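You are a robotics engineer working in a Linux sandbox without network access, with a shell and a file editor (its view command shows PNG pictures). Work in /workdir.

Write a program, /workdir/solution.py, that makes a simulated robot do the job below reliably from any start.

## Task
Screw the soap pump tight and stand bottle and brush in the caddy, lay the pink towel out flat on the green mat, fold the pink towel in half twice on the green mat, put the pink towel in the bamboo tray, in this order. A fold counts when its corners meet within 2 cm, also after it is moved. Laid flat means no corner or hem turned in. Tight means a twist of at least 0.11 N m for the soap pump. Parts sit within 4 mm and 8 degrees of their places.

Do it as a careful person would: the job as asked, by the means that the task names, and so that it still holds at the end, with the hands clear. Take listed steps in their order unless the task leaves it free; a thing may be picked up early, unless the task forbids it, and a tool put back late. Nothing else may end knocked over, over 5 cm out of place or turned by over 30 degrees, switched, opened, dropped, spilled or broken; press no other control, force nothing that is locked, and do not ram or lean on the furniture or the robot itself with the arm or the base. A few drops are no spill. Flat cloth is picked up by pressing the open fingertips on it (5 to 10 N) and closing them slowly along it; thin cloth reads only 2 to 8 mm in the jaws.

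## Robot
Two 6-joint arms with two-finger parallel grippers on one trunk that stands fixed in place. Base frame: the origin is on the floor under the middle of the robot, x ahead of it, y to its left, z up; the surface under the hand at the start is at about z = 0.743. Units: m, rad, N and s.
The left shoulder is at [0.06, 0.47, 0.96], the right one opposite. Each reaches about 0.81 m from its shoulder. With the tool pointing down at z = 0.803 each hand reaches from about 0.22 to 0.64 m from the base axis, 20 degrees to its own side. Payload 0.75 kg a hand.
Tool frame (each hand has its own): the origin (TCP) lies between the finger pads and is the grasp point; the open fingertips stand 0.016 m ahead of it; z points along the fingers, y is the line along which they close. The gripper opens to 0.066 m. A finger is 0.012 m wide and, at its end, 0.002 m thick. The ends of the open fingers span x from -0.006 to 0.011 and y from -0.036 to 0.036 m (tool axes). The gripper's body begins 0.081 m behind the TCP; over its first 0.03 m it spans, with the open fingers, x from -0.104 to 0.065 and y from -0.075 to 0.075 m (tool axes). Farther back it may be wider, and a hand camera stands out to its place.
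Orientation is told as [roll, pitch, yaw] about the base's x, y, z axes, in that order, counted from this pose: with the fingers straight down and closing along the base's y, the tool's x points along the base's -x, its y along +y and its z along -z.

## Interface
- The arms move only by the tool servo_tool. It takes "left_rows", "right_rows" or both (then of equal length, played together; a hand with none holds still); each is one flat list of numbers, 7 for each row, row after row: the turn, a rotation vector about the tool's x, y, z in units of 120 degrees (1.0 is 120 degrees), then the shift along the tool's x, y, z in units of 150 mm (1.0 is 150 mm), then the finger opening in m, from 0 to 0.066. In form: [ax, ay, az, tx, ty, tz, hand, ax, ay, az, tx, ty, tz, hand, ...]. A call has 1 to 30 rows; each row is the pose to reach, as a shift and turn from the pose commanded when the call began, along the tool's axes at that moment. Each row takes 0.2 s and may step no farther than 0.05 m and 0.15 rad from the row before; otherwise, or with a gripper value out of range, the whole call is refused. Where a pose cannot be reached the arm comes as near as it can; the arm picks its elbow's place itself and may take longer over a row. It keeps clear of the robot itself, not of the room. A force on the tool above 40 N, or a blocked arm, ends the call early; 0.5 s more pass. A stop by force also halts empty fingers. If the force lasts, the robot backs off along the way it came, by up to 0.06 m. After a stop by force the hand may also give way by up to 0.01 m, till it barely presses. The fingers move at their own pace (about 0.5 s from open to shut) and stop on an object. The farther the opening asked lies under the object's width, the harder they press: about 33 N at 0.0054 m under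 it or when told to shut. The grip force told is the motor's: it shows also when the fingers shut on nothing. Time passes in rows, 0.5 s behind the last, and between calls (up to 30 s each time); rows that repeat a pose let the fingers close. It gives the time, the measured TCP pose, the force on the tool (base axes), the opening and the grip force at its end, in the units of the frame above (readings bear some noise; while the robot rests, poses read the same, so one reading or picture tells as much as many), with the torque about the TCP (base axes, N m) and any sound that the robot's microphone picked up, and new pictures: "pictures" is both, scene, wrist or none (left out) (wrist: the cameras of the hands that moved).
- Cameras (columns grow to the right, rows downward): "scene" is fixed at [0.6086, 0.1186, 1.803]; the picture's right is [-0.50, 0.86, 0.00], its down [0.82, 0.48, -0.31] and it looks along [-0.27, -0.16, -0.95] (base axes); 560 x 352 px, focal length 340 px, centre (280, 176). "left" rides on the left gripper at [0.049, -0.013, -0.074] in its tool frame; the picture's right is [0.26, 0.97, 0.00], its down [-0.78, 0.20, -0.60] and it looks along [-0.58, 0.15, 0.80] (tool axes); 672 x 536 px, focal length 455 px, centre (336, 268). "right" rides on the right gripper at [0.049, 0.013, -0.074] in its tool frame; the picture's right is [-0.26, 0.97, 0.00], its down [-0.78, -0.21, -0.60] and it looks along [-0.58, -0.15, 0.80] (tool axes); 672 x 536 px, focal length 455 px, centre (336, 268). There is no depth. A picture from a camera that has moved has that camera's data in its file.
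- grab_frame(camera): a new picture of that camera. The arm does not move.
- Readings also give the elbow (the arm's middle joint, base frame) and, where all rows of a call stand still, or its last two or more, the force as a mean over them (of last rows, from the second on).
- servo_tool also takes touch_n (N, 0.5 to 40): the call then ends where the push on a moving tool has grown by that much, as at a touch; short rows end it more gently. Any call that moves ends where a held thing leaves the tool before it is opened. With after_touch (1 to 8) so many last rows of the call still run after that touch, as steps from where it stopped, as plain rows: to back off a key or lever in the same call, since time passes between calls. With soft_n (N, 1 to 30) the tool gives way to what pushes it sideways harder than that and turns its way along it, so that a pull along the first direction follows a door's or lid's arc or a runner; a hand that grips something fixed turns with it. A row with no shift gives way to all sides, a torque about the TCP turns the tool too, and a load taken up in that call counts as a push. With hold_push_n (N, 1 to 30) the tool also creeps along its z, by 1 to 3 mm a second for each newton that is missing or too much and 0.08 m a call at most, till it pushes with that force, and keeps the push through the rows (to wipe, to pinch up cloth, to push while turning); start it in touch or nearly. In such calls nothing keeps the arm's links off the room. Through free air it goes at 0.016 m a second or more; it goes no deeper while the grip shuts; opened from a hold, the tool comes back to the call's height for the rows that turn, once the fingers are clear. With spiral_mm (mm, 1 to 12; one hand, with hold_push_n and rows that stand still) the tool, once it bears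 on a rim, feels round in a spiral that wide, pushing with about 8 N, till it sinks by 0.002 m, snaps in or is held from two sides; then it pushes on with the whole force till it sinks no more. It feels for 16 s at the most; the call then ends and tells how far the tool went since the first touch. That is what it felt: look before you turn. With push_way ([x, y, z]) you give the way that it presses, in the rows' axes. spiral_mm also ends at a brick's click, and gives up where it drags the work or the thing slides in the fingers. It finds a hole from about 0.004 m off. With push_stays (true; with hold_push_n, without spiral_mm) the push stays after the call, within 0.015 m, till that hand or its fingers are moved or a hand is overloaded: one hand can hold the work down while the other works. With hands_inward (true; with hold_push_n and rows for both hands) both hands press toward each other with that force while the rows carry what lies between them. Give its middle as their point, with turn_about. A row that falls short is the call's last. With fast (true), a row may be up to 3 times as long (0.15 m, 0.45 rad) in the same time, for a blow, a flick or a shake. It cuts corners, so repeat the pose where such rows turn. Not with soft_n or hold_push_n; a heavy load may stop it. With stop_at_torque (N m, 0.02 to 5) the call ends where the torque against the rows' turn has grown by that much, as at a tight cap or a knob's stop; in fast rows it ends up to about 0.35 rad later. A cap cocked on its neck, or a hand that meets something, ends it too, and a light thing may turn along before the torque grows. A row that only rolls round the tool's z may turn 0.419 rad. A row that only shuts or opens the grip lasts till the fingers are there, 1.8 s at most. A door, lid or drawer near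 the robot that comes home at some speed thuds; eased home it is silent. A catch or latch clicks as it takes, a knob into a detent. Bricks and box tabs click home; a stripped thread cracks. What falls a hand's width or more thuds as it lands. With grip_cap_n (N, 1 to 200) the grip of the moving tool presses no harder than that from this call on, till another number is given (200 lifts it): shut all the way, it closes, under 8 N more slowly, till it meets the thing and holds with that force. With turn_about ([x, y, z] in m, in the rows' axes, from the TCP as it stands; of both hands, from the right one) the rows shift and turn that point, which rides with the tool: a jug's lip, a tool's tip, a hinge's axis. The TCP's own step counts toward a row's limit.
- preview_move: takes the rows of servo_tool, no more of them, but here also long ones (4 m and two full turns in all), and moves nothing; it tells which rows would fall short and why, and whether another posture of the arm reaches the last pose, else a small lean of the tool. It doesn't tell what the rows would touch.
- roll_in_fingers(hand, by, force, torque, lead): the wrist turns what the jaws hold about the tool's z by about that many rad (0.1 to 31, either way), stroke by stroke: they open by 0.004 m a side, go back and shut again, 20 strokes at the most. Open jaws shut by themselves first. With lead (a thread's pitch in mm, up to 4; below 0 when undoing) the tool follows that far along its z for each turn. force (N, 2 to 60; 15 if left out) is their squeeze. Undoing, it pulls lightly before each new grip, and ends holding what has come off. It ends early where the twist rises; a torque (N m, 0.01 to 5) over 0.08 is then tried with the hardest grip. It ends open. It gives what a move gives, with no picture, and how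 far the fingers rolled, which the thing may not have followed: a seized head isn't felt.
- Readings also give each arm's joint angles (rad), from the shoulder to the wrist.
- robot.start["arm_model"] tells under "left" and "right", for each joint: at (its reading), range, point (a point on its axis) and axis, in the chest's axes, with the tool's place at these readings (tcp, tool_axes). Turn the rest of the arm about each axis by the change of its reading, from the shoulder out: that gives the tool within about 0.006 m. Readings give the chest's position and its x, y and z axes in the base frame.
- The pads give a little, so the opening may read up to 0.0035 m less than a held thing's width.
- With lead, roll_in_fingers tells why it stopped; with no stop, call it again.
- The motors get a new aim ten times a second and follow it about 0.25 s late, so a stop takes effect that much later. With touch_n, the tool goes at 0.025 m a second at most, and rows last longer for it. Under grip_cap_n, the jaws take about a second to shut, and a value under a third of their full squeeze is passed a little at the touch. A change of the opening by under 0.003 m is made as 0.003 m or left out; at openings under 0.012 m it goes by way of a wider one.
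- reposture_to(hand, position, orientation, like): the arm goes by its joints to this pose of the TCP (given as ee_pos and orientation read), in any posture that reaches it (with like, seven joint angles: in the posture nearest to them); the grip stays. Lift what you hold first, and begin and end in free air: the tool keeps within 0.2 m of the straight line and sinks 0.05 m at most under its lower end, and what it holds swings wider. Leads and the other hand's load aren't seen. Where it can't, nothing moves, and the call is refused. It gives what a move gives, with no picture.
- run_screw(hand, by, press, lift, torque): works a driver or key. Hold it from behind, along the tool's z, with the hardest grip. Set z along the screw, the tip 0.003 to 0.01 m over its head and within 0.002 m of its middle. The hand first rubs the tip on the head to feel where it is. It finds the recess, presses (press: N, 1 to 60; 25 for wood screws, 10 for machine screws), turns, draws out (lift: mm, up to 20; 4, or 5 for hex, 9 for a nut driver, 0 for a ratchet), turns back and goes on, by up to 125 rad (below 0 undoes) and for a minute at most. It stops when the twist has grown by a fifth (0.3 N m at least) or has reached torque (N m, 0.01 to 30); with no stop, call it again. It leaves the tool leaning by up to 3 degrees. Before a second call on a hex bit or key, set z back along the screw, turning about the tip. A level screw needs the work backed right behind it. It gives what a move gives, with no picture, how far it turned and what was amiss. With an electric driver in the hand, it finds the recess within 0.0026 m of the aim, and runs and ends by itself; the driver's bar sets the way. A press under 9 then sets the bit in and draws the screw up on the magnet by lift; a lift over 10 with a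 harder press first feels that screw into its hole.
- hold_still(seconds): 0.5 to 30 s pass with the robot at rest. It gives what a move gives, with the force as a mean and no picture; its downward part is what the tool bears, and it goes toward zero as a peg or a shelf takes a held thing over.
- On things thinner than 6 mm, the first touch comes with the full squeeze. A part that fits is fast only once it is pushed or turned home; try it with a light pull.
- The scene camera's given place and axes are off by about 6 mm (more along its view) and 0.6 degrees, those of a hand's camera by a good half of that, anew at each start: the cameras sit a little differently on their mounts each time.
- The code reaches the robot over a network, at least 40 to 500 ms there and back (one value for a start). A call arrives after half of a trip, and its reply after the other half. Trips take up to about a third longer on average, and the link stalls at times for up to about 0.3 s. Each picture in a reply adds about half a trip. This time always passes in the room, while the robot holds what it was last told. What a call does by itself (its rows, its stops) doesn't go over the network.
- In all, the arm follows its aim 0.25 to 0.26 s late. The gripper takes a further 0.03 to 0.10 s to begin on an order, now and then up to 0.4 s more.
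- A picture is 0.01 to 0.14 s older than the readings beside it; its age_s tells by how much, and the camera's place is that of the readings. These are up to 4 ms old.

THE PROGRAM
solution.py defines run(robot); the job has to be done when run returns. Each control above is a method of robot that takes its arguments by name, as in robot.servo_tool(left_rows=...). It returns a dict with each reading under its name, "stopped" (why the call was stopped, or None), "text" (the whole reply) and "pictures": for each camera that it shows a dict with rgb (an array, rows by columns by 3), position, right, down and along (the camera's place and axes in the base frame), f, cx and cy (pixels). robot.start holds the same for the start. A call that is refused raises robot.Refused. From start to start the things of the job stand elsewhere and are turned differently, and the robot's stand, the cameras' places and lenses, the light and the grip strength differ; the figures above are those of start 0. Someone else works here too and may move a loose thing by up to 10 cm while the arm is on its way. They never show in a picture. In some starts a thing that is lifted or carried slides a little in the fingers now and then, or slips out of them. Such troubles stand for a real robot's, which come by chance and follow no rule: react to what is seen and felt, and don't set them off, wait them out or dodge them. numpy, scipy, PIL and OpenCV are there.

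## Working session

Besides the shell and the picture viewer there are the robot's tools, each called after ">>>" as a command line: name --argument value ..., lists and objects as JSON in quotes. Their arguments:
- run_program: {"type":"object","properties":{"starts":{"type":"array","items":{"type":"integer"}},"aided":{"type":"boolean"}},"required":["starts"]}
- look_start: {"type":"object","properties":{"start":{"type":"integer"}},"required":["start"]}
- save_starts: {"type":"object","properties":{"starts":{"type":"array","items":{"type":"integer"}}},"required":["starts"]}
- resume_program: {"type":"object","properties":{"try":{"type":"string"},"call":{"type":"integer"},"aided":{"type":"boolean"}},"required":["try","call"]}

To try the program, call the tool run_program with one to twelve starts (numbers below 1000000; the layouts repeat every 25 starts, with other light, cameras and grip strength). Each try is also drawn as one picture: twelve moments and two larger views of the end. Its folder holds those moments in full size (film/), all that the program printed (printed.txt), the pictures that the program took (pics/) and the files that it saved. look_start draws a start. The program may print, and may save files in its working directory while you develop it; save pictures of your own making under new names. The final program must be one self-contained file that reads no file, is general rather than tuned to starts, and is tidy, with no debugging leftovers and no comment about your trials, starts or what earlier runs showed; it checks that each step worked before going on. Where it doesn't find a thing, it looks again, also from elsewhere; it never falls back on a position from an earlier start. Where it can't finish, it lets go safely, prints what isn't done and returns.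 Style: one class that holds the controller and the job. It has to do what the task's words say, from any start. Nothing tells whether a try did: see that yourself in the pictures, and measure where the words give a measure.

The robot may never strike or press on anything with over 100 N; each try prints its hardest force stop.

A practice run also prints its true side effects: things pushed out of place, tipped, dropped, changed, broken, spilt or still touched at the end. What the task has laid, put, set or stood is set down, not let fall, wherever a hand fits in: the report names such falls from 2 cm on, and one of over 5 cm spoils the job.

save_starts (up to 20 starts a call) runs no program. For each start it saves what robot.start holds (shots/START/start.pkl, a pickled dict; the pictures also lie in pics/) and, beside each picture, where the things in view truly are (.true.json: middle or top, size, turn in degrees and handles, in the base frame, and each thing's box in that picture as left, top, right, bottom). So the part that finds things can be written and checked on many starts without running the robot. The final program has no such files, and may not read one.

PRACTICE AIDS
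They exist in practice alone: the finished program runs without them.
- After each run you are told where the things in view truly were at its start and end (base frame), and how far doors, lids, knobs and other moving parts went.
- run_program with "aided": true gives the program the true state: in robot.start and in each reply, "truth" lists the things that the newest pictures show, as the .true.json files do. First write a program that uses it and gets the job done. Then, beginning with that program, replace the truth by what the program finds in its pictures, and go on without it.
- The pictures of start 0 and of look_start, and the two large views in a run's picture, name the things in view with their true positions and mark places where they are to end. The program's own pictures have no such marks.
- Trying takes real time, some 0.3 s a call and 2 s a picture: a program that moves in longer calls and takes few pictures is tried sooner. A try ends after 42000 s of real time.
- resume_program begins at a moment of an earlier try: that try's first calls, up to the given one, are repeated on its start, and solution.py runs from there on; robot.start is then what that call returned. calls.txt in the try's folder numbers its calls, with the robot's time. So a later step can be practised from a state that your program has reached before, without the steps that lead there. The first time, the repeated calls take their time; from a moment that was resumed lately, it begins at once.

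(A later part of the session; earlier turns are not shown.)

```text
Attempt 9 to lay the towel out flat failed: the towel slipped from the fingers.
[2705.7 r7517] TIMEUP

start 901: the program ran to its end; ended at 2505 s after 1240 calls; force stops 2, the hardest at 40 N; side effects: guest towel is still touched; picture: runs/038_start901/film.png
truly, at the start (base frame, m): stone caddy middle [0.296, 0.326, 0.757], turned -91.0 degrees; soap bottle middle [0.643, 0.304, 0.794], turned 84.0 degrees; nail brush middle [0.383, 0.435, 0.773], turned -124.0 degrees; soap pump middle [0.527, 0.312, 0.753], turned -164.0 degrees; pink towel middle [0.669, -0.269, 0.766], its own corners [[0.662, -0.347, 0.743], [0.742, -0.282, 0.743], [0.706, -0.124, 0.743], [0.702, -0.325, 0.813]], 20% lying open; green mat top [0.38, -0.005, 0.743], turned -90.0 degrees; towel tray top [0.37, -0.395, 0.746], turned -90.0 degrees
truly, at the end (base frame, m): stone caddy middle [0.296, 0.326, 0.757], turned -91.0 degrees; soap bottle middle [0.643, 0.304, 0.794], turned 84.0 degrees; nail brush middle [0.383, 0.435, 0.773], turned -124.0 degrees; soap pump middle [0.526, 0.312, 0.754], turned -167.0 degrees; pink towel middle [0.371, 0.116, 0.957], its own corners [[0.371, 0.128, 1.167], [0.436, 0.14, 0.894], [0.345, 0.049, 0.746], [0.438, 0.133, 0.83]], 10% lying open; green mat top [0.38, -0.005, 0.743], turned -90.0 degrees; towel tray top [0.372, -0.395, 0.746], turned -92.0 degrees; bamboo tray middle [0.372, -0.395, 0.751], turned -92.0 degrees
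er', 'lowest_ray']
Attempt 3 to lay the towel out flat failed: the towel slipped from the fingers.
[1224.4 r3745] RETRY RuntimeError("the towel's corners were not found") ['put_towel_away', 'spread_towel', 'shake_out', 'take_diagonal']
Attempt 4 to lay the towel out flat failed: the towel's corners were not found.
[1520.2 r4636] FLAT 0.99 1
[1547.9 r4688] FOLD1 [[3, -10, 18], [-15, 2, -2]]
[1589.0 r4770] FOLD2 18.4 [[0, 0, 0], [-16, 6, -1], [-12, -12, 6], [-15, 2, 23]]
[1595.5 r4775] OPT [0, 0.039, 0.016, 0, 1.0]
A hand met something and was stopped after 1608 s.
[1652.7 r4927] TRAY 17.1 [[0, 0, 0], [-1, -9, 2], [12, -9, 8], [2, -17, 18]]
[1664.6 r4936] VIEWS [[314, 317, 318, 319], [369.4, -395.8, 746.0], np.float64(-0.010497688101483327), [445.0, -445.8, 746.0], [458.9, -446.0, 746.0], 13.8, 14.7, 0.00703125]
[1672.3 r4942] OPT [1, 0.031, 0.004, 0, 0.4]
[1687.8 r4985] RETRY RuntimeError('the lowest layer stayed') ['put_towel_away', 'stow', 'transfer']
Attempt 5 to put the towel in the tray failed: the lowest layer stayed.
[1846.6 r5581] RETRY RuntimeError('the right hand cannot reach [0.408 0.249 1.201]') ['put_towel_away', 'spread_towel', 'shake_out', 'take_diagonal', 'take_lowest_corner', 'move', 'line']
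Attempt 6 to lay the towel out flat failed: the right hand cannot reach [0.408 0.249 1.201].
[2015.1 r6044] RETRY RuntimeError("the towel's corner could not be taken") ['put_towel_away', 'spread_towel', 'shake_out', 'take_diagonal', 'take_lowest_corner']
Attempt 7 to lay the towel out flat failed: the towel's corner could not be taken.
[2202.8 r6651] FLAT 0.98 1
[2231.0 r6736] FOLD1 [[7, -9, 19], [7, 0, 19]]
[2272.6 r6812] FOLD2 5.1 [[0, 0, 0], [2, 0, 8], [-1, -3, 13], [-3, 1, 23]]
[2279.1 r6817] OPT [0, 0.039, 0.004, 0.012, 0.4]
[2333.0 r6984] TRAY 10.4 [[0, 0, 0], [2, 4, 3], [7, 2, 9], [5, -6, 15]]
[2345.0 r6992] VIEWS [[443, 446, 447, 448], [371.8, -397.5, 746.0], np.float64(-0.024256203887350836), [462.9, -453.8, 746.0], [466.4, -454.7, 746.0], 3.6, 1.9, 0.00734375]
[2352.7 r6998] OPT [1, 0.039, 0.016, 0, 0.4]
[2367.9 r7041] RETRY RuntimeError('the lowest layer stayed') ['put_towel_away', 'stow', 'transfer']
Attempt 8 to put the towel in the tray failed: the lowest layer stayed.
[2421.2 r7220] RETRY RuntimeError('the towel slipped from the fingers') ['put_towel_away', 'spread_towel', 'shake_out', 'take_diagonal', 'take_lowest_corner', 'lowest_ray']
Attempt 9 to lay the towel out flat failed: the towel slipped from the fingers.
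[2505.2 r7514] TIMEUP

start 902: the program ran to its end; ended at 2728 s after 1567 calls; force stops 4, the hardest at 40 N; side effects: guest towel is still touched; picture: runs/038_start902/film.png
truly, at the start (base frame, m): stone caddy middle [0.318, 0.327, 0.757], turned -92.0 degrees; soap bottle middle [0.471, 0.311, 0.794], turned -99.0 degrees; nail brush middle [0.373, 0.415, 0.773], turned 129.0 degrees; soap pump middle [0.564, 0.314, 0.753], turned -39.0 degrees; pink towel middle [0.623, -0.269, 0.765], its own corners [[0.632, -0.345, 0.743], [0.689, -0.262, 0.743], [0.626, -0.123, 0.743], [0.663, -0.326, 0.806]], 21% lying open; green mat top [0.38, -0.005, 0.743], turned -90.0 degrees; towel tray top [0.37, -0.395, 0.746], turned -90.0 degrees
truly, at the end (base frame, m): stone caddy middle [0.318, 0.327, 0.757], turned -92.0 degrees; soap bottle middle [0.471, 0.311, 0.794], turned -99.0 degrees; nail brush middle [0.373, 0.415, 0.773], turned 129.0 degrees; soap pump middle [0.564, 0.314, 0.753], turned -39.0 degrees; pink towel middle [0.459, -0.04, 0.752], its own corners [[0.5, -0.293, 0.788], [0.334, -0.138, 0.748], [0.501, 0.217, 0.771], [0.307, 0.06, 0.746]], 56% lying open; green mat top [0.38, -0.005, 0.743], turned -90.0 degrees; bamboo tray middle [0.369, -0.395, 0.751], turned -92.0 degrees
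[-2, -10, 14], [4, -4, 12]]
[1576.5 r4210] FOLD2 13.0 [[0, 0, 0], [4, -4, 5], [7, -11, 10], [5, 0, 23]]
[1581.7 r4214] OPT [0, 0.039, 0.004, 0, 0.4]
[1633.5 r4378] TRAY 8.1 [[0, 0, 0], [6, -2, 10], [8, 1, 17], [7, -3, 27]]
[1643.2 r4385] VIEWS [[370, 373, 374, 375], [379.7, -397.7, 746.0], np.float64(-0.010800022796545239), [475.9, -435.8, 746.0], [478.5, -435.8, 746.0], 2.6, 2.0, 0.076875]
[1650.0 r4390] OPT [1, 0.039, 0.004, 0.012, 1.0]
A hand met something and was stopped after 1656 s.
[1669.1 r4448] RETRY RuntimeError('the lowest layer stayed') ['put_towel_away', 'stow', 'transfer']
Attempt 7 to put the towel in the tray failed: the lowest layer stayed.
[2014.2 r5441] FLAT 0.99 1
[2038.6 r5489] FOLD1 [[5, -6, 17], [9, 1, 16]]
[2076.0 r5569] FOLD2 11.7 [[0, 0, 0], [4, 0, 5], [10, -6, 11], [3, 3, 23]]
[2081.5 r5574] OPT [0, 0.039, 0.016, 0, 1.0]
A hand met something and was stopped after 2092 s.
[2134.0 r5735] TRAY 12.6 [[0, 0, 0], [-3, 8, 8], [-4, 12, 20], [-6, 6, 23]]
[2143.8 r5743] VIEWS [[481, 484, 485, 486], [379.2, -397.7, 746.0], np.float64(-0.013273958901630412), [456.0, -429.0, 746.0], [465.6, -431.9, 746.0], 10.0, 11.1, 0.0121875]
[2150.8 r5748] OPT [1, 0.039, 0.016, 0.012, 1.0]
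[2162.9 r5782] RETRY RuntimeError('the lowest layer stayed') ['put_towel_away', 'stow', 'transfer']
Attempt 8 to put the towel in the tray failed: the lowest layer stayed.
[2211.3 r5967] RETRY RuntimeError('the towel slipped from the fingers') ['put_towel_away', 'spread_towel', 'shake_out', 'take_diagonal', 'take_lowest_corner', 'lowest_ray']
Attempt 9 to lay the towel out flat failed: the towel slipped from the fingers.
[2281.3 r6168] RETRY RuntimeError('the towel slipped from the fingers') ['put_towel_away', 'spread_towel', 'shake_out', 'take_diagonal']
Attempt 10 to lay the towel out flat failed: the towel slipped from the fingers.
[2477.2 r6827] FLAT 0.99 1
[2501.9 r6875] FOLD1 [[-4, -11, 15], [-3, -4, 5]]
[2538.7 r6947] FOLD2 9.5 [[0, 0, 0], [-5, -6, 4], [-3, -9, 11], [0, -2, 21]]
[2543.9 r6951] OPT [0, 0.039, 0.004, 0.012, 1.0]
A hand met something and was stopped after 2554 s.
[2591.2 r7080] TRAY 27.7 [[0, 0, 0], [18, 4, 8], [23, 7, 11], [25, 12, 24]]
[2601.0 r7087] VIEWS [[578, 581, 582, 583], [377.0, -395.7, 746.0], np.float64(-0.013586176284424266), [463.0, -440.2, 746.0], [465.5, -449.2, 746.0], 9.3, 13.7, 0.0953125]
[2602.8 r7088] RETRY RuntimeError('again') ['put_towel_away', 'stow']
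Attempt 11 to lay the towel out flat failed: again.
[2727.5 r7516] TIMEUP

start 903: the program ran to its end; ended at 2648 s after 1590 calls; force stops 2, the hardest at 50 N; side effects: guest towel is still touched; picture: runs/038_start903/film.png
truly, at the start (base frame, m): stone caddy middle [0.351, 0.332, 0.757], turned -110.0 degrees; soap bottle middle [0.636, 0.335, 0.794], turned -66.0 degrees; nail brush middle [0.465, 0.317, 0.773], turned 95.0 degrees; soap pump middle [0.538, 0.422, 0.753], turned -82.0 degrees; pink towel middle [0.644, -0.282, 0.765], its own corners [[0.685, -0.366, 0.743], [0.707, -0.257, 0.743], [0.628, -0.142, 0.743], [0.687, -0.354, 0.796]], 21% lying open; green mat top [0.43, -0.005, 0.743], turned -90.0 degrees; towel tray top [0.42, -0.395, 0.746], turned -90.0 degrees; bamboo tray middle [0.42, -0.395, 0.751], turned -90.0 degrees
truly, at the end (base frame, m): stone caddy middle [0.351, 0.332, 0.757], turned -110.0 degrees; soap bottle middle [0.636, 0.335, 0.794], turned -66.0 degrees; nail brush middle [0.465, 0.317, 0.773], turned 95.0 degrees; soap pump middle [0.538, 0.422, 0.753], turned -82.0 degrees; pink towel middle [0.386, 0.075, 1.359], its own corners [[0.426, 0.086, 1.153], [0.42, 0.069, 1.146], [0.375, 0.081, 1.437], [0.352, 0.105, 1.396]], 9% lying open; green mat top [0.43, -0.005, 0.743], turned -90.0 degrees; towel tray top [0.419, -0.404, 0.746], turned -94.0 degrees
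 746.0], np.float64(-0.06621930338243853), [504.6, -461.5, 746.0], [515.1, -466.2, 746.0], 11.5, 16.6, 0.01015625]
[1082.0 r2870] RETRY RuntimeError('again') ['put_towel_away', 'stow']
Attempt 5 to lay the towel out flat failed: again.
[1350.1 r3702] FLAT 0.97 1
[1373.3 r3754] FOLD1 [[-19, -15, 17], [2, -5, 17]]
[1373.3 r3754] RETRY RuntimeError('the corners of the first fold do not meet') ['put_towel_away', 'fold_long', 'fold_long']
Attempt 6 to fold the towel twice failed: the corners of the first fold do not meet.
[1658.3 r4647] FLAT 0.99 1
[1680.8 r4690] FOLD1 [[5, -12, 17], [6, -2, 16]]
[1716.3 r4758] FOLD2 29.3 [[0, 0, 0], [5, 4, 10], [5, 10, 15], [-4, 29, 21]]
[1716.3 r4758] RETRY RuntimeError('the corners of the folded towel lie 30 mm apart') ['put_towel_away', 'fold_across', 'fold_across']
Attempt 7 to fold the towel twice failed: the corners of the folded towel lie 30 mm apart.
[1908.7 r5318] FLAT 0.99 1
[1931.3 r5361] FOLD1 [[-2, -13, 15], [3, -4, 18]]
[1965.4 r5435] FOLD2 15.0 [[0, 0, 0], [0, -5, 7], [-8, -2, 10], [-9, 7, 20]]
[1970.2 r5439] OPT [0, 0.031, 0.016, 0, 1.0]
[2014.0 r5566] TRAY 10.3 [[0, 0, 0], [5, 4, 11], [7, -5, 19], [0, -5, 23]]
[2022.8 r5574] VIEWS [[477, 480, 481, 482], [418.5, -404.8, 746.0], np.float64(-0.06638424944727106), [497.6, -473.6, 746.0], [509.9, -475.5, 746.0], 12.5, 8.8, 0.01828125]
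[2029.8 r5582] OPT [1, 0.031, 0.004, 0.012, 1.0]
[2046.5 r5642] RETRY RuntimeError('the lowest layer stayed') ['put_towel_away', 'stow', 'transfer']
Attempt 8 to put the towel in the tray failed: the lowest layer stayed.
[2196.0 r6195] RETRY RuntimeError("the towel's corner could not be taken") ['put_towel_away', 'spread_towel', 'shake_out', 'take_diagonal', 'take_lowest_corner']
Attempt 9 to lay the towel out flat failed: the towel's corner could not be taken.
[2375.6 r6814] FLAT 1.0 1
[2398.2 r6849] FOLD1 [[8, -12, 15], [5, 1, 8]]
[2433.3 r6913] FOLD2 18.7 [[0, 0, 0], [6, 1, 5], [18, -5, 10], [8, 2, 18]]
[2438.0 r6918] OPT [0, 0.039, 0.016, 0, 0.4]
[2486.2 r7037] TRAY 15.1 [[0, 0, 0], [-12, -6, 5], [-10, 8, 18], [-12, -7, 30]]
[2495.0 r7043] VIEWS [[586, 589, 590, 591], [418.4, -404.5, 746.0], np.float64(-0.06637405365547089), [506.5, -458.7, 746.0], [515.6, -460.0, 746.0], 9.3, 12.5, 0.04234375]
[2501.7 r7049] OPT [1, 0.031, 0.016, 0, 1.0]
[2519.0 r7088] RETRY RuntimeError('the lowest layer stayed') ['put_towel_away', 'stow', 'transfer']
Attempt 10 to put the towel in the tray failed: the lowest layer stayed.
[2648.2 r7508] TIMEUP

start 904: the program ran to its end; ended at 2751 s after 1625 calls; force stops 0; side effects: guest towel is still touched; picture: runs/038_start904/film.png
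truly, at the start (base frame, m): stone caddy middle [0.452, 0.424, 0.757], turned -177.0 degrees; soap bottle middle [0.387, 0.31, 0.794], turned -93.0 degrees; nail brush middle [0.651, 0.266, 0.773], turned -64.0 degrees; soap pump middle [0.63, 0.415, 0.753], turned -33.0 degrees; pink towel middle [0.634, -0.274, 0.769], its own corners [[0.619, -0.348, 0.742], [0.701, -0.29, 0.743], [0.667, -0.14, 0.743], [0.673, -0.275, 0.807]], 18% lying open; green mat top [0.43, -0.005, 0.743], turned -90.0 degrees; towel tray top [0.42, -0.395, 0.746], turned -90.0 degrees; bamboo tray middle [0.42, -0.395, 0.751], turned -90.0 degrees
truly, at the end (base frame, m): stone caddy middle [0.452, 0.424, 0.757], turned -177.0 degrees; soap bottle middle [0.387, 0.31, 0.794], turned -93.0 degrees; nail brush middle [0.651, 0.266, 0.773], turned -64.0 degrees; soap pump middle [0.63, 0.415, 0.753], turned -33.0 degrees; pink towel middle [0.391, -0.056, 1.449], its own corners [[0.376, -0.093, 1.455], [0.37, -0.1, 1.46], [0.37, -0.097, 1.462], [0.37, -0.09, 1.463]], 10% lying open; green mat top [0.43, -0.005, 0.743], turned -90.0 degrees; teal t-shirt middle [0.486, 0.72, 0.742], its own corners (two of the hem, then the upper outer ends) [[0.255, 0.553, 0.742], [0.255, 0.886, 0.742], [0.601, 0.972, 0.743], [0.601, 0.468, 0.743]], the middle of its top edge [0.689, 0.72, 0.742], 100% lying open
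5]
[1364.6 r3694] OPT [1, 0.039, 0.016, 0.012, 1.0]
[1382.2 r3735] RETRY RuntimeError('the lowest layer stayed') ['put_towel_away', 'stow', 'transfer']
Attempt 6 to put the towel in the tray failed: the lowest layer stayed.
[1507.8 r4133] RETRY RuntimeError("the towel's corner could not be taken") ['put_towel_away', 'spread_towel', 'shake_out', 'take_diagonal', 'take_lowest_corner']
Attempt 7 to lay the towel out flat failed: the towel's corner could not be taken.
[1647.9 r4574] FLAT 0.96 -1
[1673.0 r4620] FOLD1 [[-4, -4, 16], [2, 1, 18]]
[1709.0 r4690] FOLD2 18.9 [[0, 0, 0], [0, 0, 6], [10, -16, 13], [13, 2, 25]]
[1709.0 r4690] RETRY RuntimeError('the corners of the folded towel lie 23 mm apart') ['put_towel_away', 'fold_across', 'fold_across']
Attempt 8 to fold the towel twice failed: the corners of the folded towel lie 23 mm apart.
[1913.0 r5245] FLAT 0.97 1
[1937.4 r5302] FOLD1 [[2, -11, 20], [0, -1, 6]]
[1973.4 r5368] FOLD2 15.3 [[0, 0, 0], [1, -1, 6], [8, -13, 11], [7, -2, 25]]
[1978.8 r5372] OPT [0, 0.031, 0.004, 0.012, 1.0]
[2023.8 r5475] TRAY 347.8 [[0, 0, 0], [5, -2, 8], [-159, 287, -23], [-270, 211, -123]]
[2033.3 r5481] VIEWS [[461, 464, 465, 466], [417.8, -405.1, 746.0], np.float64(-0.006851200685987991), [491.9, -456.0, 746.0], [497.8, -456.0, 746.0], 5.9, 5.7, 0.18390625]
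[2035.2 r5482] RETRY RuntimeError('again') ['put_towel_away', 'stow']
Attempt 9 to lay the towel out flat failed: again.
[2219.8 r5973] FLAT 0.98 -1
[2245.0 r6020] FOLD1 [[-7, -15, 18], [6, -2, 18]]
[2281.3 r6088] FOLD2 19.7 [[0, 0, 0], [1, -1, 7], [9, -16, 13], [17, -10, 26]]
[2281.3 r6088] RETRY RuntimeError('the corners of the folded towel lie 20 mm apart') ['put_towel_away', 'fold_across', 'fold_across']
Attempt 10 to fold the towel twice failed: the corners of the folded towel lie 20 mm apart.
[2567.4 r7042] FLAT 0.99 1
[2592.0 r7089] FOLD1 [[-2, -10, 10], [-3, 4, 7]]
[2628.4 r7169] FOLD2 15.0 [[0, 0, 0], [-4, 4, 6], [5, -8, 13], [4, 1, 24]]
[2633.8 r7173] OPT [0, 0.039, 0.016, 0.012, 0.4]
[2680.8 r7319] TRAY 7.3 [[0, 0, 0], [-2, -7, 10], [4, -5, 16], [0, -3, 35]]
[2690.2 r7326] VIEWS [[610, 613, 614, 615], [417.8, -405.1, 746.0], np.float64(-0.021964113808705218), [514.9, -451.4, 746.0], [518.5, -461.2, 746.0], 10.4, 5.0, 0.008125]
[2697.7 r7331] OPT [1, 0.039, 0.004, 0, 0.4]
[2711.0 r7366] RETRY RuntimeError('the lowest layer stayed') ['put_towel_away', 'stow', 'transfer']
Attempt 11 to put the towel in the tray failed: the lowest layer stayed.
[2750.7 r7500] TIMEUP

start 906: the program ran to its end; ended at 2601 s after 1479 calls; force stops 0; side effects: guest towel is still touched; picture: runs/038_start906/film.png
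truly, at the start (base frame, m): stone caddy middle [0.283, 0.34, 0.757], turned -65.0 degrees; soap bottle middle [0.561, 0.325, 0.794], turned -143.0 degrees; nail brush middle [0.466, 0.305, 0.773], turned 9.0 degrees; soap pump middle [0.465, 0.382, 0.753], turned -140.0 degrees; pink towel middle [0.605, -0.322, 0.765], its own corners [[0.577, -0.397, 0.743], [0.674, -0.341, 0.743], [0.676, -0.194, 0.743], [0.582, -0.399, 0.8]], 20% lying open; green mat top [0.38, -0.005, 0.743], turned -90.0 degrees; towel tray top [0.37, -0.395, 0.746], turned -90.0 degrees; bamboo tray middle [0.37, -0.395, 0.751], turned -90.0 degrees
truly, at the end (base frame, m): stone caddy middle [0.283, 0.34, 0.757], turned -65.0 degrees; soap bottle middle [0.561, 0.325, 0.794], turned -143.0 degrees; nail brush middle [0.466, 0.305, 0.773], turned 9.0 degrees; soap pump middle [0.465, 0.382, 0.753], turned -140.0 degrees; pink towel middle [0.411, -0.093, 1.389], its own corners [[0.442, -0.072, 1.277], [0.428, -0.068, 1.236], [0.462, -0.102, 1.317], [0.447, -0.076, 1.294]], 12% lying open; green mat top [0.38, -0.005, 0.743], turned -90.0 degrees; towel tray top [0.364, -0.388, 0.746], turned -91.0 degrees; teal t-shirt middle [0.437, 0.72, 0.742], its own corners (two of the hem, then the upper outer ends) [[0.205, 0.553, 0.742], [0.205, 0.886, 0.742], [0.551, 0.972, 0.743], [0.551, 0.467, 0.743]], the middle of its top edge [0.639, 0.72, 0.742], 100% lying open
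spread_towel', 'shake_out', 'take_diagonal', 'take_lowest_corner', 'lowest_ray']
Attempt 5 to lay the towel out flat failed: the towel slipped from the fingers.
[1426.3 r3967] RETRY RuntimeError("the towel's corner could not be taken") ['put_towel_away', 'spread_towel', 'shake_out', 'take_diagonal', 'take_lowest_corner']
Attempt 6 to lay the towel out flat failed: the towel's corner could not be taken.
[1737.6 r4856] FLAT 0.98 -1
[1761.6 r4905] FOLD1 [[-1, -13, 9], [-7, 8, 6]]
[1797.5 r4975] FOLD2 11.4 [[0, 0, 0], [-9, 7, 3], [-6, 4, 11], [-6, 9, 20]]
[1802.8 r4979] OPT [0, 0.039, 0.016, 0.012, 0.4]
[1854.3 r5120] TRAY 18.7 [[0, 0, 0], [5, -15, 10], [5, -18, 19], [7, -15, 30]]
[1864.4 r5128] VIEWS [[415, 418, 419, 420], [366.2, -393.5, 746.0], np.float64(-0.02034466410002711), [465.0, -448.3, 746.0], [466.5, -451.9, 746.0], 3.9, 5.8, 0.06171875]
[1871.4 r5132] OPT [1, 0.031, 0.016, 0.012, 0.4]
[1888.1 r5178] RETRY RuntimeError('the lowest layer stayed') ['put_towel_away', 'stow', 'transfer']
Attempt 7 to put the towel in the tray failed: the lowest layer stayed.
[1933.6 r5370] RETRY RuntimeError('the towel slipped from the fingers') ['put_towel_away', 'spread_towel', 'shake_out', 'take_diagonal', 'take_lowest_corner', 'lowest_ray']
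Attempt 8 to lay the towel out flat failed: the towel slipped from the fingers.
[2171.6 r6275] RETRY RuntimeError("the towel's corners were not found") ['put_towel_away', 'spread_towel', 'shake_out', 'take_diagonal']
Attempt 9 to lay the towel out flat failed: the towel's corners were not found.
[2361.4 r6875] FLAT 0.97 -1
[2385.7 r6919] FOLD1 [[2, -11, 16], [-2, -2, 13]]
[2422.2 r6987] FOLD2 11.0 [[0, 0, 0], [-4, -3, 5], [-2, -9, 11], [-3, 2, 22]]
[2427.8 r6991] OPT [0, 0.039, 0.004, 0.012, 0.4]
[2479.9 r7134] TRAY 14.6 [[0, 0, 0], [4, -4, 5], [11, 0, 8], [-3, 4, 19]]
[2489.9 r7141] VIEWS [[545, 548, 549, 550], [366.0, -392.7, 746.0], np.float64(-0.02207796463738476), [435.0, -437.6, 746.0], [454.9, -446.7, 746.0], 21.9, 16.7, 0.01140625]
[2496.8 r7146] OPT [1, 0.031, 0.016, 0.012, 1.0]
[2509.9 r7180] RETRY RuntimeError('the lowest layer stayed') ['put_towel_away', 'stow', 'transfer']
Attempt 10 to put the towel in the tray failed: the lowest layer stayed.
[2558.4 r7365] RETRY RuntimeError('the towel slipped from the fingers') ['put_towel_away', 'spread_towel', 'shake_out', 'take_diagonal', 'take_lowest_corner', 'lowest_ray']
Attempt 11 to lay the towel out flat failed: the towel slipped from the fingers.
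[2601.3 r7526] TIMEUP

start 907: the program ran to its end; ended at 2577 s after 1366 calls; force stops 2, the hardest at 52 N; side effects: guest towel is still touched; picture: runs/038_start907/film.png
truly, at the start (base frame, m): stone caddy middle [0.318, 0.373, 0.757], turned -94.0 degrees; soap bottle middle [0.557, 0.359, 0.794], turned -137.0 degrees; nail brush middle [0.5, 0.467, 0.773], turned -123.0 degrees; soap pump middle [0.278, 0.465, 0.753], turned -59.0 degrees; pink towel middle [0.621, -0.244, 0.769], its own corners [[0.607, -0.316, 0.743], [0.688, -0.258, 0.743], [0.65, -0.104, 0.743], [0.645, -0.299, 0.805]], 19% lying open; green mat top [0.38, 0.045, 0.743], turned -90.0 degrees; towel tray top [0.37, -0.345, 0.746], turned -90.0 degrees; bamboo tray middle [0.37, -0.345, 0.751], turned -90.0 degrees
truly, at the end (base frame, m): stone caddy middle [0.318, 0.373, 0.757], turned -94.0 degrees; soap bottle middle [0.557, 0.359, 0.794], turned -137.0 degrees; nail brush middle [0.5, 0.467, 0.773], turned -123.0 degrees; soap pump middle [0.278, 0.465, 0.753], turned -59.0 degrees; pink towel middle [0.356, 0.001, 0.769], its own corners [[0.364, -0.048, 0.75], [0.361, -0.051, 0.755], [0.358, -0.05, 0.753], [0.361, -0.048, 0.751]], 14% lying open; green mat top [0.38, 0.045, 0.743], turned -90.0 degrees; towel tray top [0.364, -0.337, 0.746], turned -90.0 degrees; bamboo tray middle [0.364, -0.337, 0.751], turned -90.0 degrees; teal t-shirt middle [0.437, 0.77, 0.742], its own corners (two of the hem, then the upper outer ends) [[0.205, 0.603, 0.742], [0.205, 0.936, 0.742], [0.552, 1.022, 0.743], [0.551, 0.517, 0.743]], the middle of its top edge [0.639, 0.77, 0.742], 100% lying open
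625]
[851.1 r2524] OPT [1, 0.039, 0.016, 0, 0.4]
A hand met something and was stopped after 858 s.
[871.9 r2587] RETRY RuntimeError('the lowest layer stayed') ['put_towel_away', 'stow', 'transfer']
Attempt 4 to put the towel in the tray failed: the lowest layer stayed.
[927.1 r2764] RETRY RuntimeError('the towel slipped from the fingers') ['put_towel_away', 'spread_towel', 'shake_out', 'take_diagonal', 'take_lowest_corner', 'lowest_ray']
Attempt 5 to lay the towel out flat failed: the towel slipped from the fingers.
[1305.7 r3908] FLAT 0.98 -1
[1331.4 r3954] FOLD1 [[-4, -9, 16], [-6, 1, 11]]
[1370.5 r4023] FOLD2 11.7 [[0, 0, 0], [-6, 1, 6], [-6, -1, 12], [-2, 10, 24]]
[1376.4 r4027] OPT [0, 0.031, 0.016, 0.012, 1.0]
[1393.5 r4067] RETRY RuntimeError('the lowest layer stayed') ['put_towel_away', 'stow', 'transfer']
Attempt 6 to put the towel in the tray failed: the lowest layer stayed.
[1571.7 r4637] RETRY RuntimeError('the towel slipped from the fingers') ['put_towel_away', 'spread_towel', 'shake_out', 'lay_out', 'lay_down', 'carry_cloth']
Attempt 7 to lay the towel out flat failed: the towel slipped from the fingers.
[1901.0 r5556] FLAT 0.97 1
[1927.6 r5612] FOLD1 [[5, -9, 15], [1, -1, 12]]
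[1967.0 r5688] FOLD2 9.8 [[0, 0, 0], [1, -1, 6], [6, -6, 12], [2, 3, 23]]
[1972.9 r5693] OPT [0, 0.031, 0.004, 0.012, 1.0]
[2023.3 r5848] TRAY 12.4 [[0, 0, 0], [-3, -8, 6], [0, -1, 13], [-3, -12, 17]]
[2034.3 r5856] VIEWS [[416, 419, 420, 421], [365.0, -347.0, 746.0], np.float64(-0.0002143572342134803), [449.5, -401.3, 746.0], [452.2, -402.1, 746.0], 2.8, 2.8, 0.02609375]
[2041.7 r5861] OPT [1, 0.039, 0.004, 0.012, 1.0]
[2056.3 r5904] RETRY RuntimeError('the lowest layer stayed') ['put_towel_away', 'stow', 'transfer']
Attempt 8 to put the towel in the tray failed: the lowest layer stayed.
[2379.5 r7042] FLAT 0.98 1
[2406.0 r7085] FOLD1 [[-4, -14, 21], [5, -6, 16]]
[2445.7 r7159] FOLD2 10.8 [[0, 0, 0], [3, -4, 5], [4, -9, 12], [10, 0, 26]]
[2451.6 r7164] OPT [0, 0.031, 0.004, 0.012, 1.0]
[2502.7 r7307] TRAY 9.2 [[0, 0, 0], [1, 0, 9], [1, -1, 15], [-6, 5, 28]]
[2513.8 r7314] VIEWS [[515, 518, 519, 520], [361.2, -340.8, 746.0], np.float64(-0.004990307667409377), [446.0, -389.2, 746.0], [455.4, -397.3, 746.0], 12.4, 10.2, 0.03484375]
[2521.3 r7320] OPT [1, 0.031, 0.016, 0.012, 0.4]
[2540.9 r7375] RETRY RuntimeError('the lowest layer stayed') ['put_towel_away', 'stow', 'transfer']
Attempt 9 to put the towel in the tray failed: the lowest layer stayed.
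[2576.2 r7506] TIMEUP

start 908: the program ran to its end; ended at 2656 s after 1591 calls; force stops 1, the hardest at 40 N; side effects: guest towel is still touched; picture: runs/038_start908/film.png
truly, at the start (base frame, m): stone caddy middle [0.291, 0.32, 0.757], turned -91.0 degrees; soap bottle middle [0.432, 0.364, 0.794], turned 60.0 degrees; nail brush middle [0.235, 0.408, 0.773], turned -165.0 degrees; soap pump middle [0.649, 0.261, 0.753], turned 78.0 degrees; pink towel middle [0.618, -0.275, 0.768], its own corners [[0.625, -0.35, 0.743], [0.683, -0.265, 0.743], [0.605, -0.134, 0.743], [0.667, -0.306, 0.811]], 18% lying open; green mat top [0.38, -0.005, 0.743], turned -90.0 degrees; towel tray top [0.37, -0.395, 0.746], turned -90.0 degrees; bamboo tray middle [0.37, -0.395, 0.751], turned -90.0 degrees
truly, at the end (base frame, m): stone caddy middle [0.291, 0.32, 0.757], turned -91.0 degrees; soap bottle middle [0.432, 0.364, 0.794], turned 60.0 degrees; nail brush middle [0.235, 0.408, 0.773], turned -165.0 degrees; soap pump middle [0.649, 0.261, 0.753], turned 78.0 degrees; pink towel middle [0.36, -0.032, 0.769], its own corners [[0.235, -0.01, 0.753], [0.23, -0.032, 0.746], [0.334, -0.057, 0.806], [0.325, -0.064, 0.796]], 20% lying open; towel tray top [0.374, -0.396, 0.746], turned -91.0 degrees; teal t-shirt middle [0.437, 0.72, 0.742], its own corners (two of the hem, then the upper outer ends) [[0.205, 0.553, 0.742], [0.205, 0.886, 0.742], [0.551, 0.972, 0.743], [0.551, 0.467, 0.743]], the middle of its top edge [0.639, 0.72, 0.742], 100% lying open; bamboo tray middle [0.374, -0.396, 0.751], turned -91.0 degrees
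el_away', 'stow', 'transfer']
Attempt 6 to put the towel in the tray failed: the lowest layer stayed.
[1717.5 r4651] RETRY RuntimeError('the towel slipped from the fingers') ['put_towel_away', 'spread_towel', 'shake_out', 'take_diagonal', 'take_lowest_corner', 'lowest_ray']
Attempt 7 to lay the towel out flat failed: the towel slipped from the fingers.
[1917.1 r5264] FLAT 0.99 1
[1940.5 r5303] FOLD1 [[6, -11, 15], [2, -5, 7]]
[1976.6 r5367] FOLD2 19.1 [[0, 0, 0], [2, -3, 5], [14, -13, 8], [6, -3, 20]]
[1976.6 r5367] RETRY RuntimeError('the corners of the folded towel lie 20 mm apart') ['put_towel_away', 'fold_across', 'fold_across']
Attempt 8 to fold the towel twice failed: the corners of the folded towel lie 20 mm apart.
[2124.1 r5869] FLAT 0.98 -1
[2147.3 r5911] FOLD1 [[4, -9, 21], [-16, 11, 4]]
[2147.3 r5911] RETRY RuntimeError('the corners of the first fold do not meet') ['put_towel_away', 'fold_long', 'fold_long']
Attempt 9 to fold the towel twice failed: the corners of the first fold do not meet.
A hand met something and was stopped after 2259 s.
[2258.9 r6228] RETRY RuntimeError('the towel could not be moved') ['put_towel_away', 'spread_towel', 'shake_out', 'lay_out', 'lay_down', 'carry_cloth']
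Attempt 10 to lay the towel out flat failed: the towel could not be moved.
[2387.3 r6697] FLAT 0.96 -1
[2411.6 r6763] FOLD1 [[3, -4, 18], [-2, -4, 15]]
[2447.5 r6831] FOLD2 16.5 [[0, 0, 0], [-4, -3, 7], [0, -15, 15], [-4, 1, 23]]
[2452.8 r6836] OPT [0, 0.031, 0.004, 0.012, 0.4]
[2502.0 r6978] TRAY 16.0 [[0, 0, 0], [0, -2, 6], [13, -2, 10], [-3, -2, 20]]
[2511.3 r6985] VIEWS [[580, 583, 584, 585], [374.0, -397.3, 746.0], np.float64(-0.007396206034403496), [463.6, -449.3, 746.0], [483.2, -451.9, 746.0], 19.8, 18.0, 0.0125]
[2518.4 r6989] OPT [1, 0.039, 0.016, 0.012, 1.0]
[2529.7 r7021] RETRY RuntimeError('the lowest layer stayed') ['put_towel_away', 'stow', 'transfer']
Attempt 11 to put the towel in the tray failed: the lowest layer stayed.
[2575.0 r7204] RETRY RuntimeError('the towel slipped from the fingers') ['put_towel_away', 'spread_towel', 'shake_out', 'take_diagonal', 'take_lowest_corner', 'lowest_ray']
Attempt 12 to lay the towel out flat failed: the towel slipped from the fingers.
[2624.4 r7390] RETRY RuntimeError('the towel slipped from the fingers') ['put_towel_away', 'spread_towel', 'shake_out', 'take_diagonal', 'take_lowest_corner', 'lowest_ray']
Attempt 13 to lay the towel out flat failed: the towel slipped from the fingers.
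[2656.1 r7504] TIMEUP

start 909: the program ran to its end; ended at 2701 s after 1538 calls; force stops 1, the hardest at 40 N; side effects: towel tray was pushed out of place; guest towel is still touched; towel tray was dropped, not set down; picture: runs/038_start909/film.png
truly, at the start (base frame, m): stone caddy middle [0.294, 0.362, 0.757], turned -110.0 degrees; soap bottle middle [0.428, 0.371, 0.794], turned -100.0 degrees; nail brush middle [0.642, 0.382, 0.773], turned -155.0 degrees; soap pump middle [0.524, 0.304, 0.753], turned 122.0 degrees; pink towel middle [0.593, -0.274, 0.765], its own corners [[0.622, -0.346, 0.743], [0.662, -0.252, 0.743], [0.585, -0.125, 0.743], [0.643, -0.32, 0.799]], 21% lying open; green mat top [0.38, -0.005, 0.743], turned -90.0 degrees; towel tray top [0.37, -0.395, 0.746], turned -90.0 degrees; bamboo tray middle [0.37, -0.395, 0.751], turned -90.0 degrees
truly, at the end (base frame, m): stone caddy middle [0.294, 0.362, 0.757], turned -110.0 degrees; soap bottle middle [0.428, 0.371, 0.794], turned -100.0 degrees; nail brush middle [0.642, 0.382, 0.773], turned -155.0 degrees; soap pump middle [0.524, 0.304, 0.753], turned 122.0 degrees; pink towel middle [0.435, -0.032, 0.754], its own corners [[0.528, 0.195, 0.746], [0.327, 0.167, 0.746], [0.37, -0.253, 0.75], [0.536, -0.222, 0.759]], 71% lying open; green mat top [0.38, -0.005, 0.743], turned -90.0 degrees; towel tray top [0.533, -0.224, 0.749], turned -90.0 degrees; bamboo tray middle [0.533, -0.224, 0.754], turned -90.0 degrees

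[1069.6 r2944] RETRY RuntimeError('the towel slipped from the fingers') ['put_towel_away', 'spread_towel', 'shake_out', 'take_diagonal', 'take_lowest_corner', 'lowest_ray']
Attempt 5 to lay the towel out flat failed: the towel slipped from the fingers.
[1136.7 r3194] RETRY RuntimeError('the towel slipped from the fingers') ['put_towel_away', 'spread_towel', 'shake_out', 'take_diagonal']
Attempt 6 to lay the towel out flat failed: the towel slipped from the fingers.
[1408.2 r3866] FLAT 0.97 1
[1432.7 r3917] FOLD1 [[9, -7, 21], [15, 4, 17]]
[1432.7 r3917] RETRY RuntimeError('the corners of the first fold do not meet') ['put_towel_away', 'fold_long', 'fold_long']
Attempt 7 to fold the towel twice failed: the corners of the first fold do not meet.
[1616.7 r4428] FLAT 0.96 1
[1640.8 r4480] FOLD1 [[6, 1, 11], [3, 4, 7]]
[1677.7 r4545] FOLD2 22.1 [[0, 0, 0], [7, 3, 6], [9, -13, 20], [2, 8, 23]]
[1677.7 r4545] RETRY RuntimeError('the corners of the folded towel lie 23 mm apart') ['put_towel_away', 'fold_across', 'fold_across']
Attempt 8 to fold the towel twice failed: the corners of the folded towel lie 23 mm apart.
[1891.0 r5126] FLAT 0.96 -1
[1915.2 r5175] FOLD1 [[4, -13, 19], [2, 0, 17]]
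[1952.4 r5251] FOLD2 6.3 [[0, 0, 0], [2, 0, 6], [1, 1, 12], [2, 6, 25]]
[1957.7 r5254] OPT [0, 0.039, 0.004, 0, 1.0]
[2003.4 r5377] TRAY 6.4 [[0, 0, 0], [-1, -3, 6], [-1, -5, 14], [-4, -5, 21]]
[2008.5 r5380] VIEWS [[446, 449], [509.7, -216.7, 749.0], np.float64(0.05586335757413984), [621.1, -251.5, 749.0], [622.0, -253.3, 749.0], 2.1, 2.0, 0.00984375]
[2013.6 r5384] OPT [1, 0.031, 0.004, 0, 1.0]
[2032.3 r5438] RETRY RuntimeError('the lowest layer stayed') ['put_towel_away', 'stow', 'transfer']
Attempt 9 to put the towel in the tray failed: the lowest layer stayed.
A hand met something and was stopped after 2060 s.
[2338.7 r6433] FLAT 0.98 -1
[2363.7 r6488] FOLD1 [[1, -12, 7], [-1, 1, 16]]
[2400.5 r6598] FOLD2 8.5 [[0, 0, 0], [-3, 1, 6], [3, -4, 12], [0, 4, 22]]
[2405.9 r6603] OPT [0, 0.039, 0.004, 0, 0.4]
[2462.1 r6851] TRAY 14.4 [[0, 0, 0], [3, -5, 11], [12, 1, 17], [11, 7, 33]]
[2467.5 r6854] VIEWS [[542, 545], [523.5, -221.8, 749.0], np.float64(-0.0098420314143397), [625.5, -269.0, 749.0], [626.8, -284.6, 749.0], 15.6, 23.6, 0.01296875]
[2472.6 r6858] OPT [1, 0.031, 0.004, 0, 1.0]
[2500.9 r6933] RETRY RuntimeError('the lowest layer stayed') ['put_towel_away', 'stow', 'transfer']
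Attempt 10 to put the towel in the tray failed: the lowest layer stayed.
[2700.2 r7502] TIMEUP

start 919: the program ran to its end; ended at 2528 s after 1367 calls; force stops 0; side effects: guest towel is still touched; picture: runs/038_start919/film.png
truly, at the start (base frame, m): stone caddy middle [0.343, 0.373, 0.757], turned -104.0 degrees; soap bottle middle [0.567, 0.356, 0.794], turned 103.0 degrees; nail brush middle [0.478, 0.4, 0.773], turned -144.0 degrees; soap pump middle [0.664, 0.331, 0.753], turned 89.0 degrees; pink towel middle [0.655, -0.254, 0.768], its own corners [[0.643, -0.333, 0.743], [0.724, -0.269, 0.743], [0.697, -0.121, 0.743], [0.691, -0.294, 0.807]], 18% lying open; green mat top [0.43, 0.045, 0.743], turned -90.0 degrees; towel tray top [0.42, -0.345, 0.746], turned -90.0 degrees; teal t-shirt middle [0.486, 0.77, 0.742], its own corners (two of the hem, then the upper outer ends) [[0.255, 0.603, 0.742], [0.255, 0.936, 0.742], [0.601, 1.022, 0.743], [0.601, 0.518, 0.743]], the middle of its top edge [0.689, 0.77, 0.742], 100% lying open; bamboo tray middle [0.42, -0.345, 0.751], turned -90.0 degrees
truly, at the end (base frame, m): stone caddy middle [0.343, 0.373, 0.757], turned -104.0 degrees; soap bottle middle [0.567, 0.356, 0.794], turned 103.0 degrees; nail brush middle [0.478, 0.4, 0.773], turned -144.0 degrees; soap pump middle [0.664, 0.331, 0.753], turned 89.0 degrees; pink towel middle [0.404, 0.099, 1.224], its own corners [[0.358, 0.09, 1.083], [0.433, 0.142, 1.012], [0.367, 0.124, 1.335], [0.413, 0.164, 1.326]], 9% lying open; green mat top [0.43, 0.045, 0.743], turned -90.0 degrees; towel tray top [0.42, -0.357, 0.746], turned -94.0 degrees
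Y 13.6 [[0, 0, 0], [-4, -8, 10], [3, -2, 21], [-4, -13, 25]]
[1285.0 r3643] VIEWS [[269, 272, 273, 274], [421.7, -360.9, 746.0], np.float64(-0.11583156071373858), [497.2, -425.3, 746.0], [506.6, -426.4, 746.0], 9.5, 17.2, 0.0315625]
[1292.5 r3649] OPT [1, 0.031, 0.004, 0.012, 1.0]
[1310.8 r3694] RETRY RuntimeError('the lowest layer stayed') ['put_towel_away', 'stow', 'transfer']
Attempt 5 to put the towel in the tray failed: the lowest layer stayed.
[1360.1 r3855] RETRY RuntimeError('the towel slipped from the fingers') ['put_towel_away', 'spread_towel', 'shake_out', 'take_diagonal', 'take_lowest_corner', 'lowest_ray']
Attempt 6 to lay the towel out flat failed: the towel slipped from the fingers.
[1639.8 r4991] RETRY RuntimeError("the towel's corners were not found") ['put_towel_away', 'spread_towel', 'shake_out', 'take_diagonal']
Attempt 7 to lay the towel out flat failed: the towel's corners were not found.
[1840.0 r5469] FLAT 0.98 -1
[1866.2 r5519] FOLD1 [[-7, -16, 13], [-1, 4, 6]]
[1904.2 r5604] FOLD2 15.8 [[0, 0, 0], [-2, 2, 5], [7, -7, 14], [13, -3, 26]]
[1910.1 r5609] OPT [0, 0.031, 0.016, 0.012, 0.4]
[1960.5 r5761] TRAY 19.3 [[0, 0, 0], [-5, -8, 9], [4, 0, 17], [2, 10, 29]]
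[1971.1 r5769] VIEWS [[405, 408, 409, 410], [421.3, -359.9, 746.0], np.float64(-0.11438799382665277), [508.6, -413.4, 746.0], [507.0, -432.8, 746.0], 19.5, 21.6, 0.01171875]
[1978.6 r5775] OPT [1, 0.031, 0.004, 0.012, 1.0]
[1993.4 r5818] RETRY RuntimeError('the lowest layer stayed') ['put_towel_away', 'stow', 'transfer']
Attempt 8 to put the towel in the tray failed: the lowest layer stayed.
[2164.5 r6388] FLAT 0.99 -1
[2190.6 r6448] FOLD1 [[-9, -9, 5], [-7, 3, 2]]
[2228.8 r6529] FOLD2 12.2 [[0, 0, 0], [-8, 2, 4], [-2, -5, 13], [4, 4, 23]]
[2234.6 r6535] OPT [0, 0.031, 0.004, 0, 1.0]
[2288.1 r6790] TRAY 20.5 [[0, 0, 0], [1, -7, 8], [4, -7, 19], [-11, 7, 39]]
[2298.4 r6797] VIEWS [[477, 480, 481, 482], [422.7, -359.7, 746.0], np.float64(-0.019426021660492898), [498.8, -402.4, 746.0], [519.9, -416.0, 746.0], 25.2, 24.2, 0.0153125]
[2305.9 r6802] OPT [1, 0.031, 0.004, 0, 1.0]
[2330.9 r6868] RETRY RuntimeError('the lowest layer stayed') ['put_towel_away', 'stow', 'transfer']
Attempt 9 to put the towel in the tray failed: the lowest layer stayed.
[2448.2 r7233] RETRY RuntimeError('the towel slipped from the fingers') ['put_towel_away', 'spread_towel', 'shake_out', 'take_diagonal']
Attempt 10 to lay the towel out flat failed: the towel slipped from the fingers.
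[2527.7 r7513] TIMEUP
```

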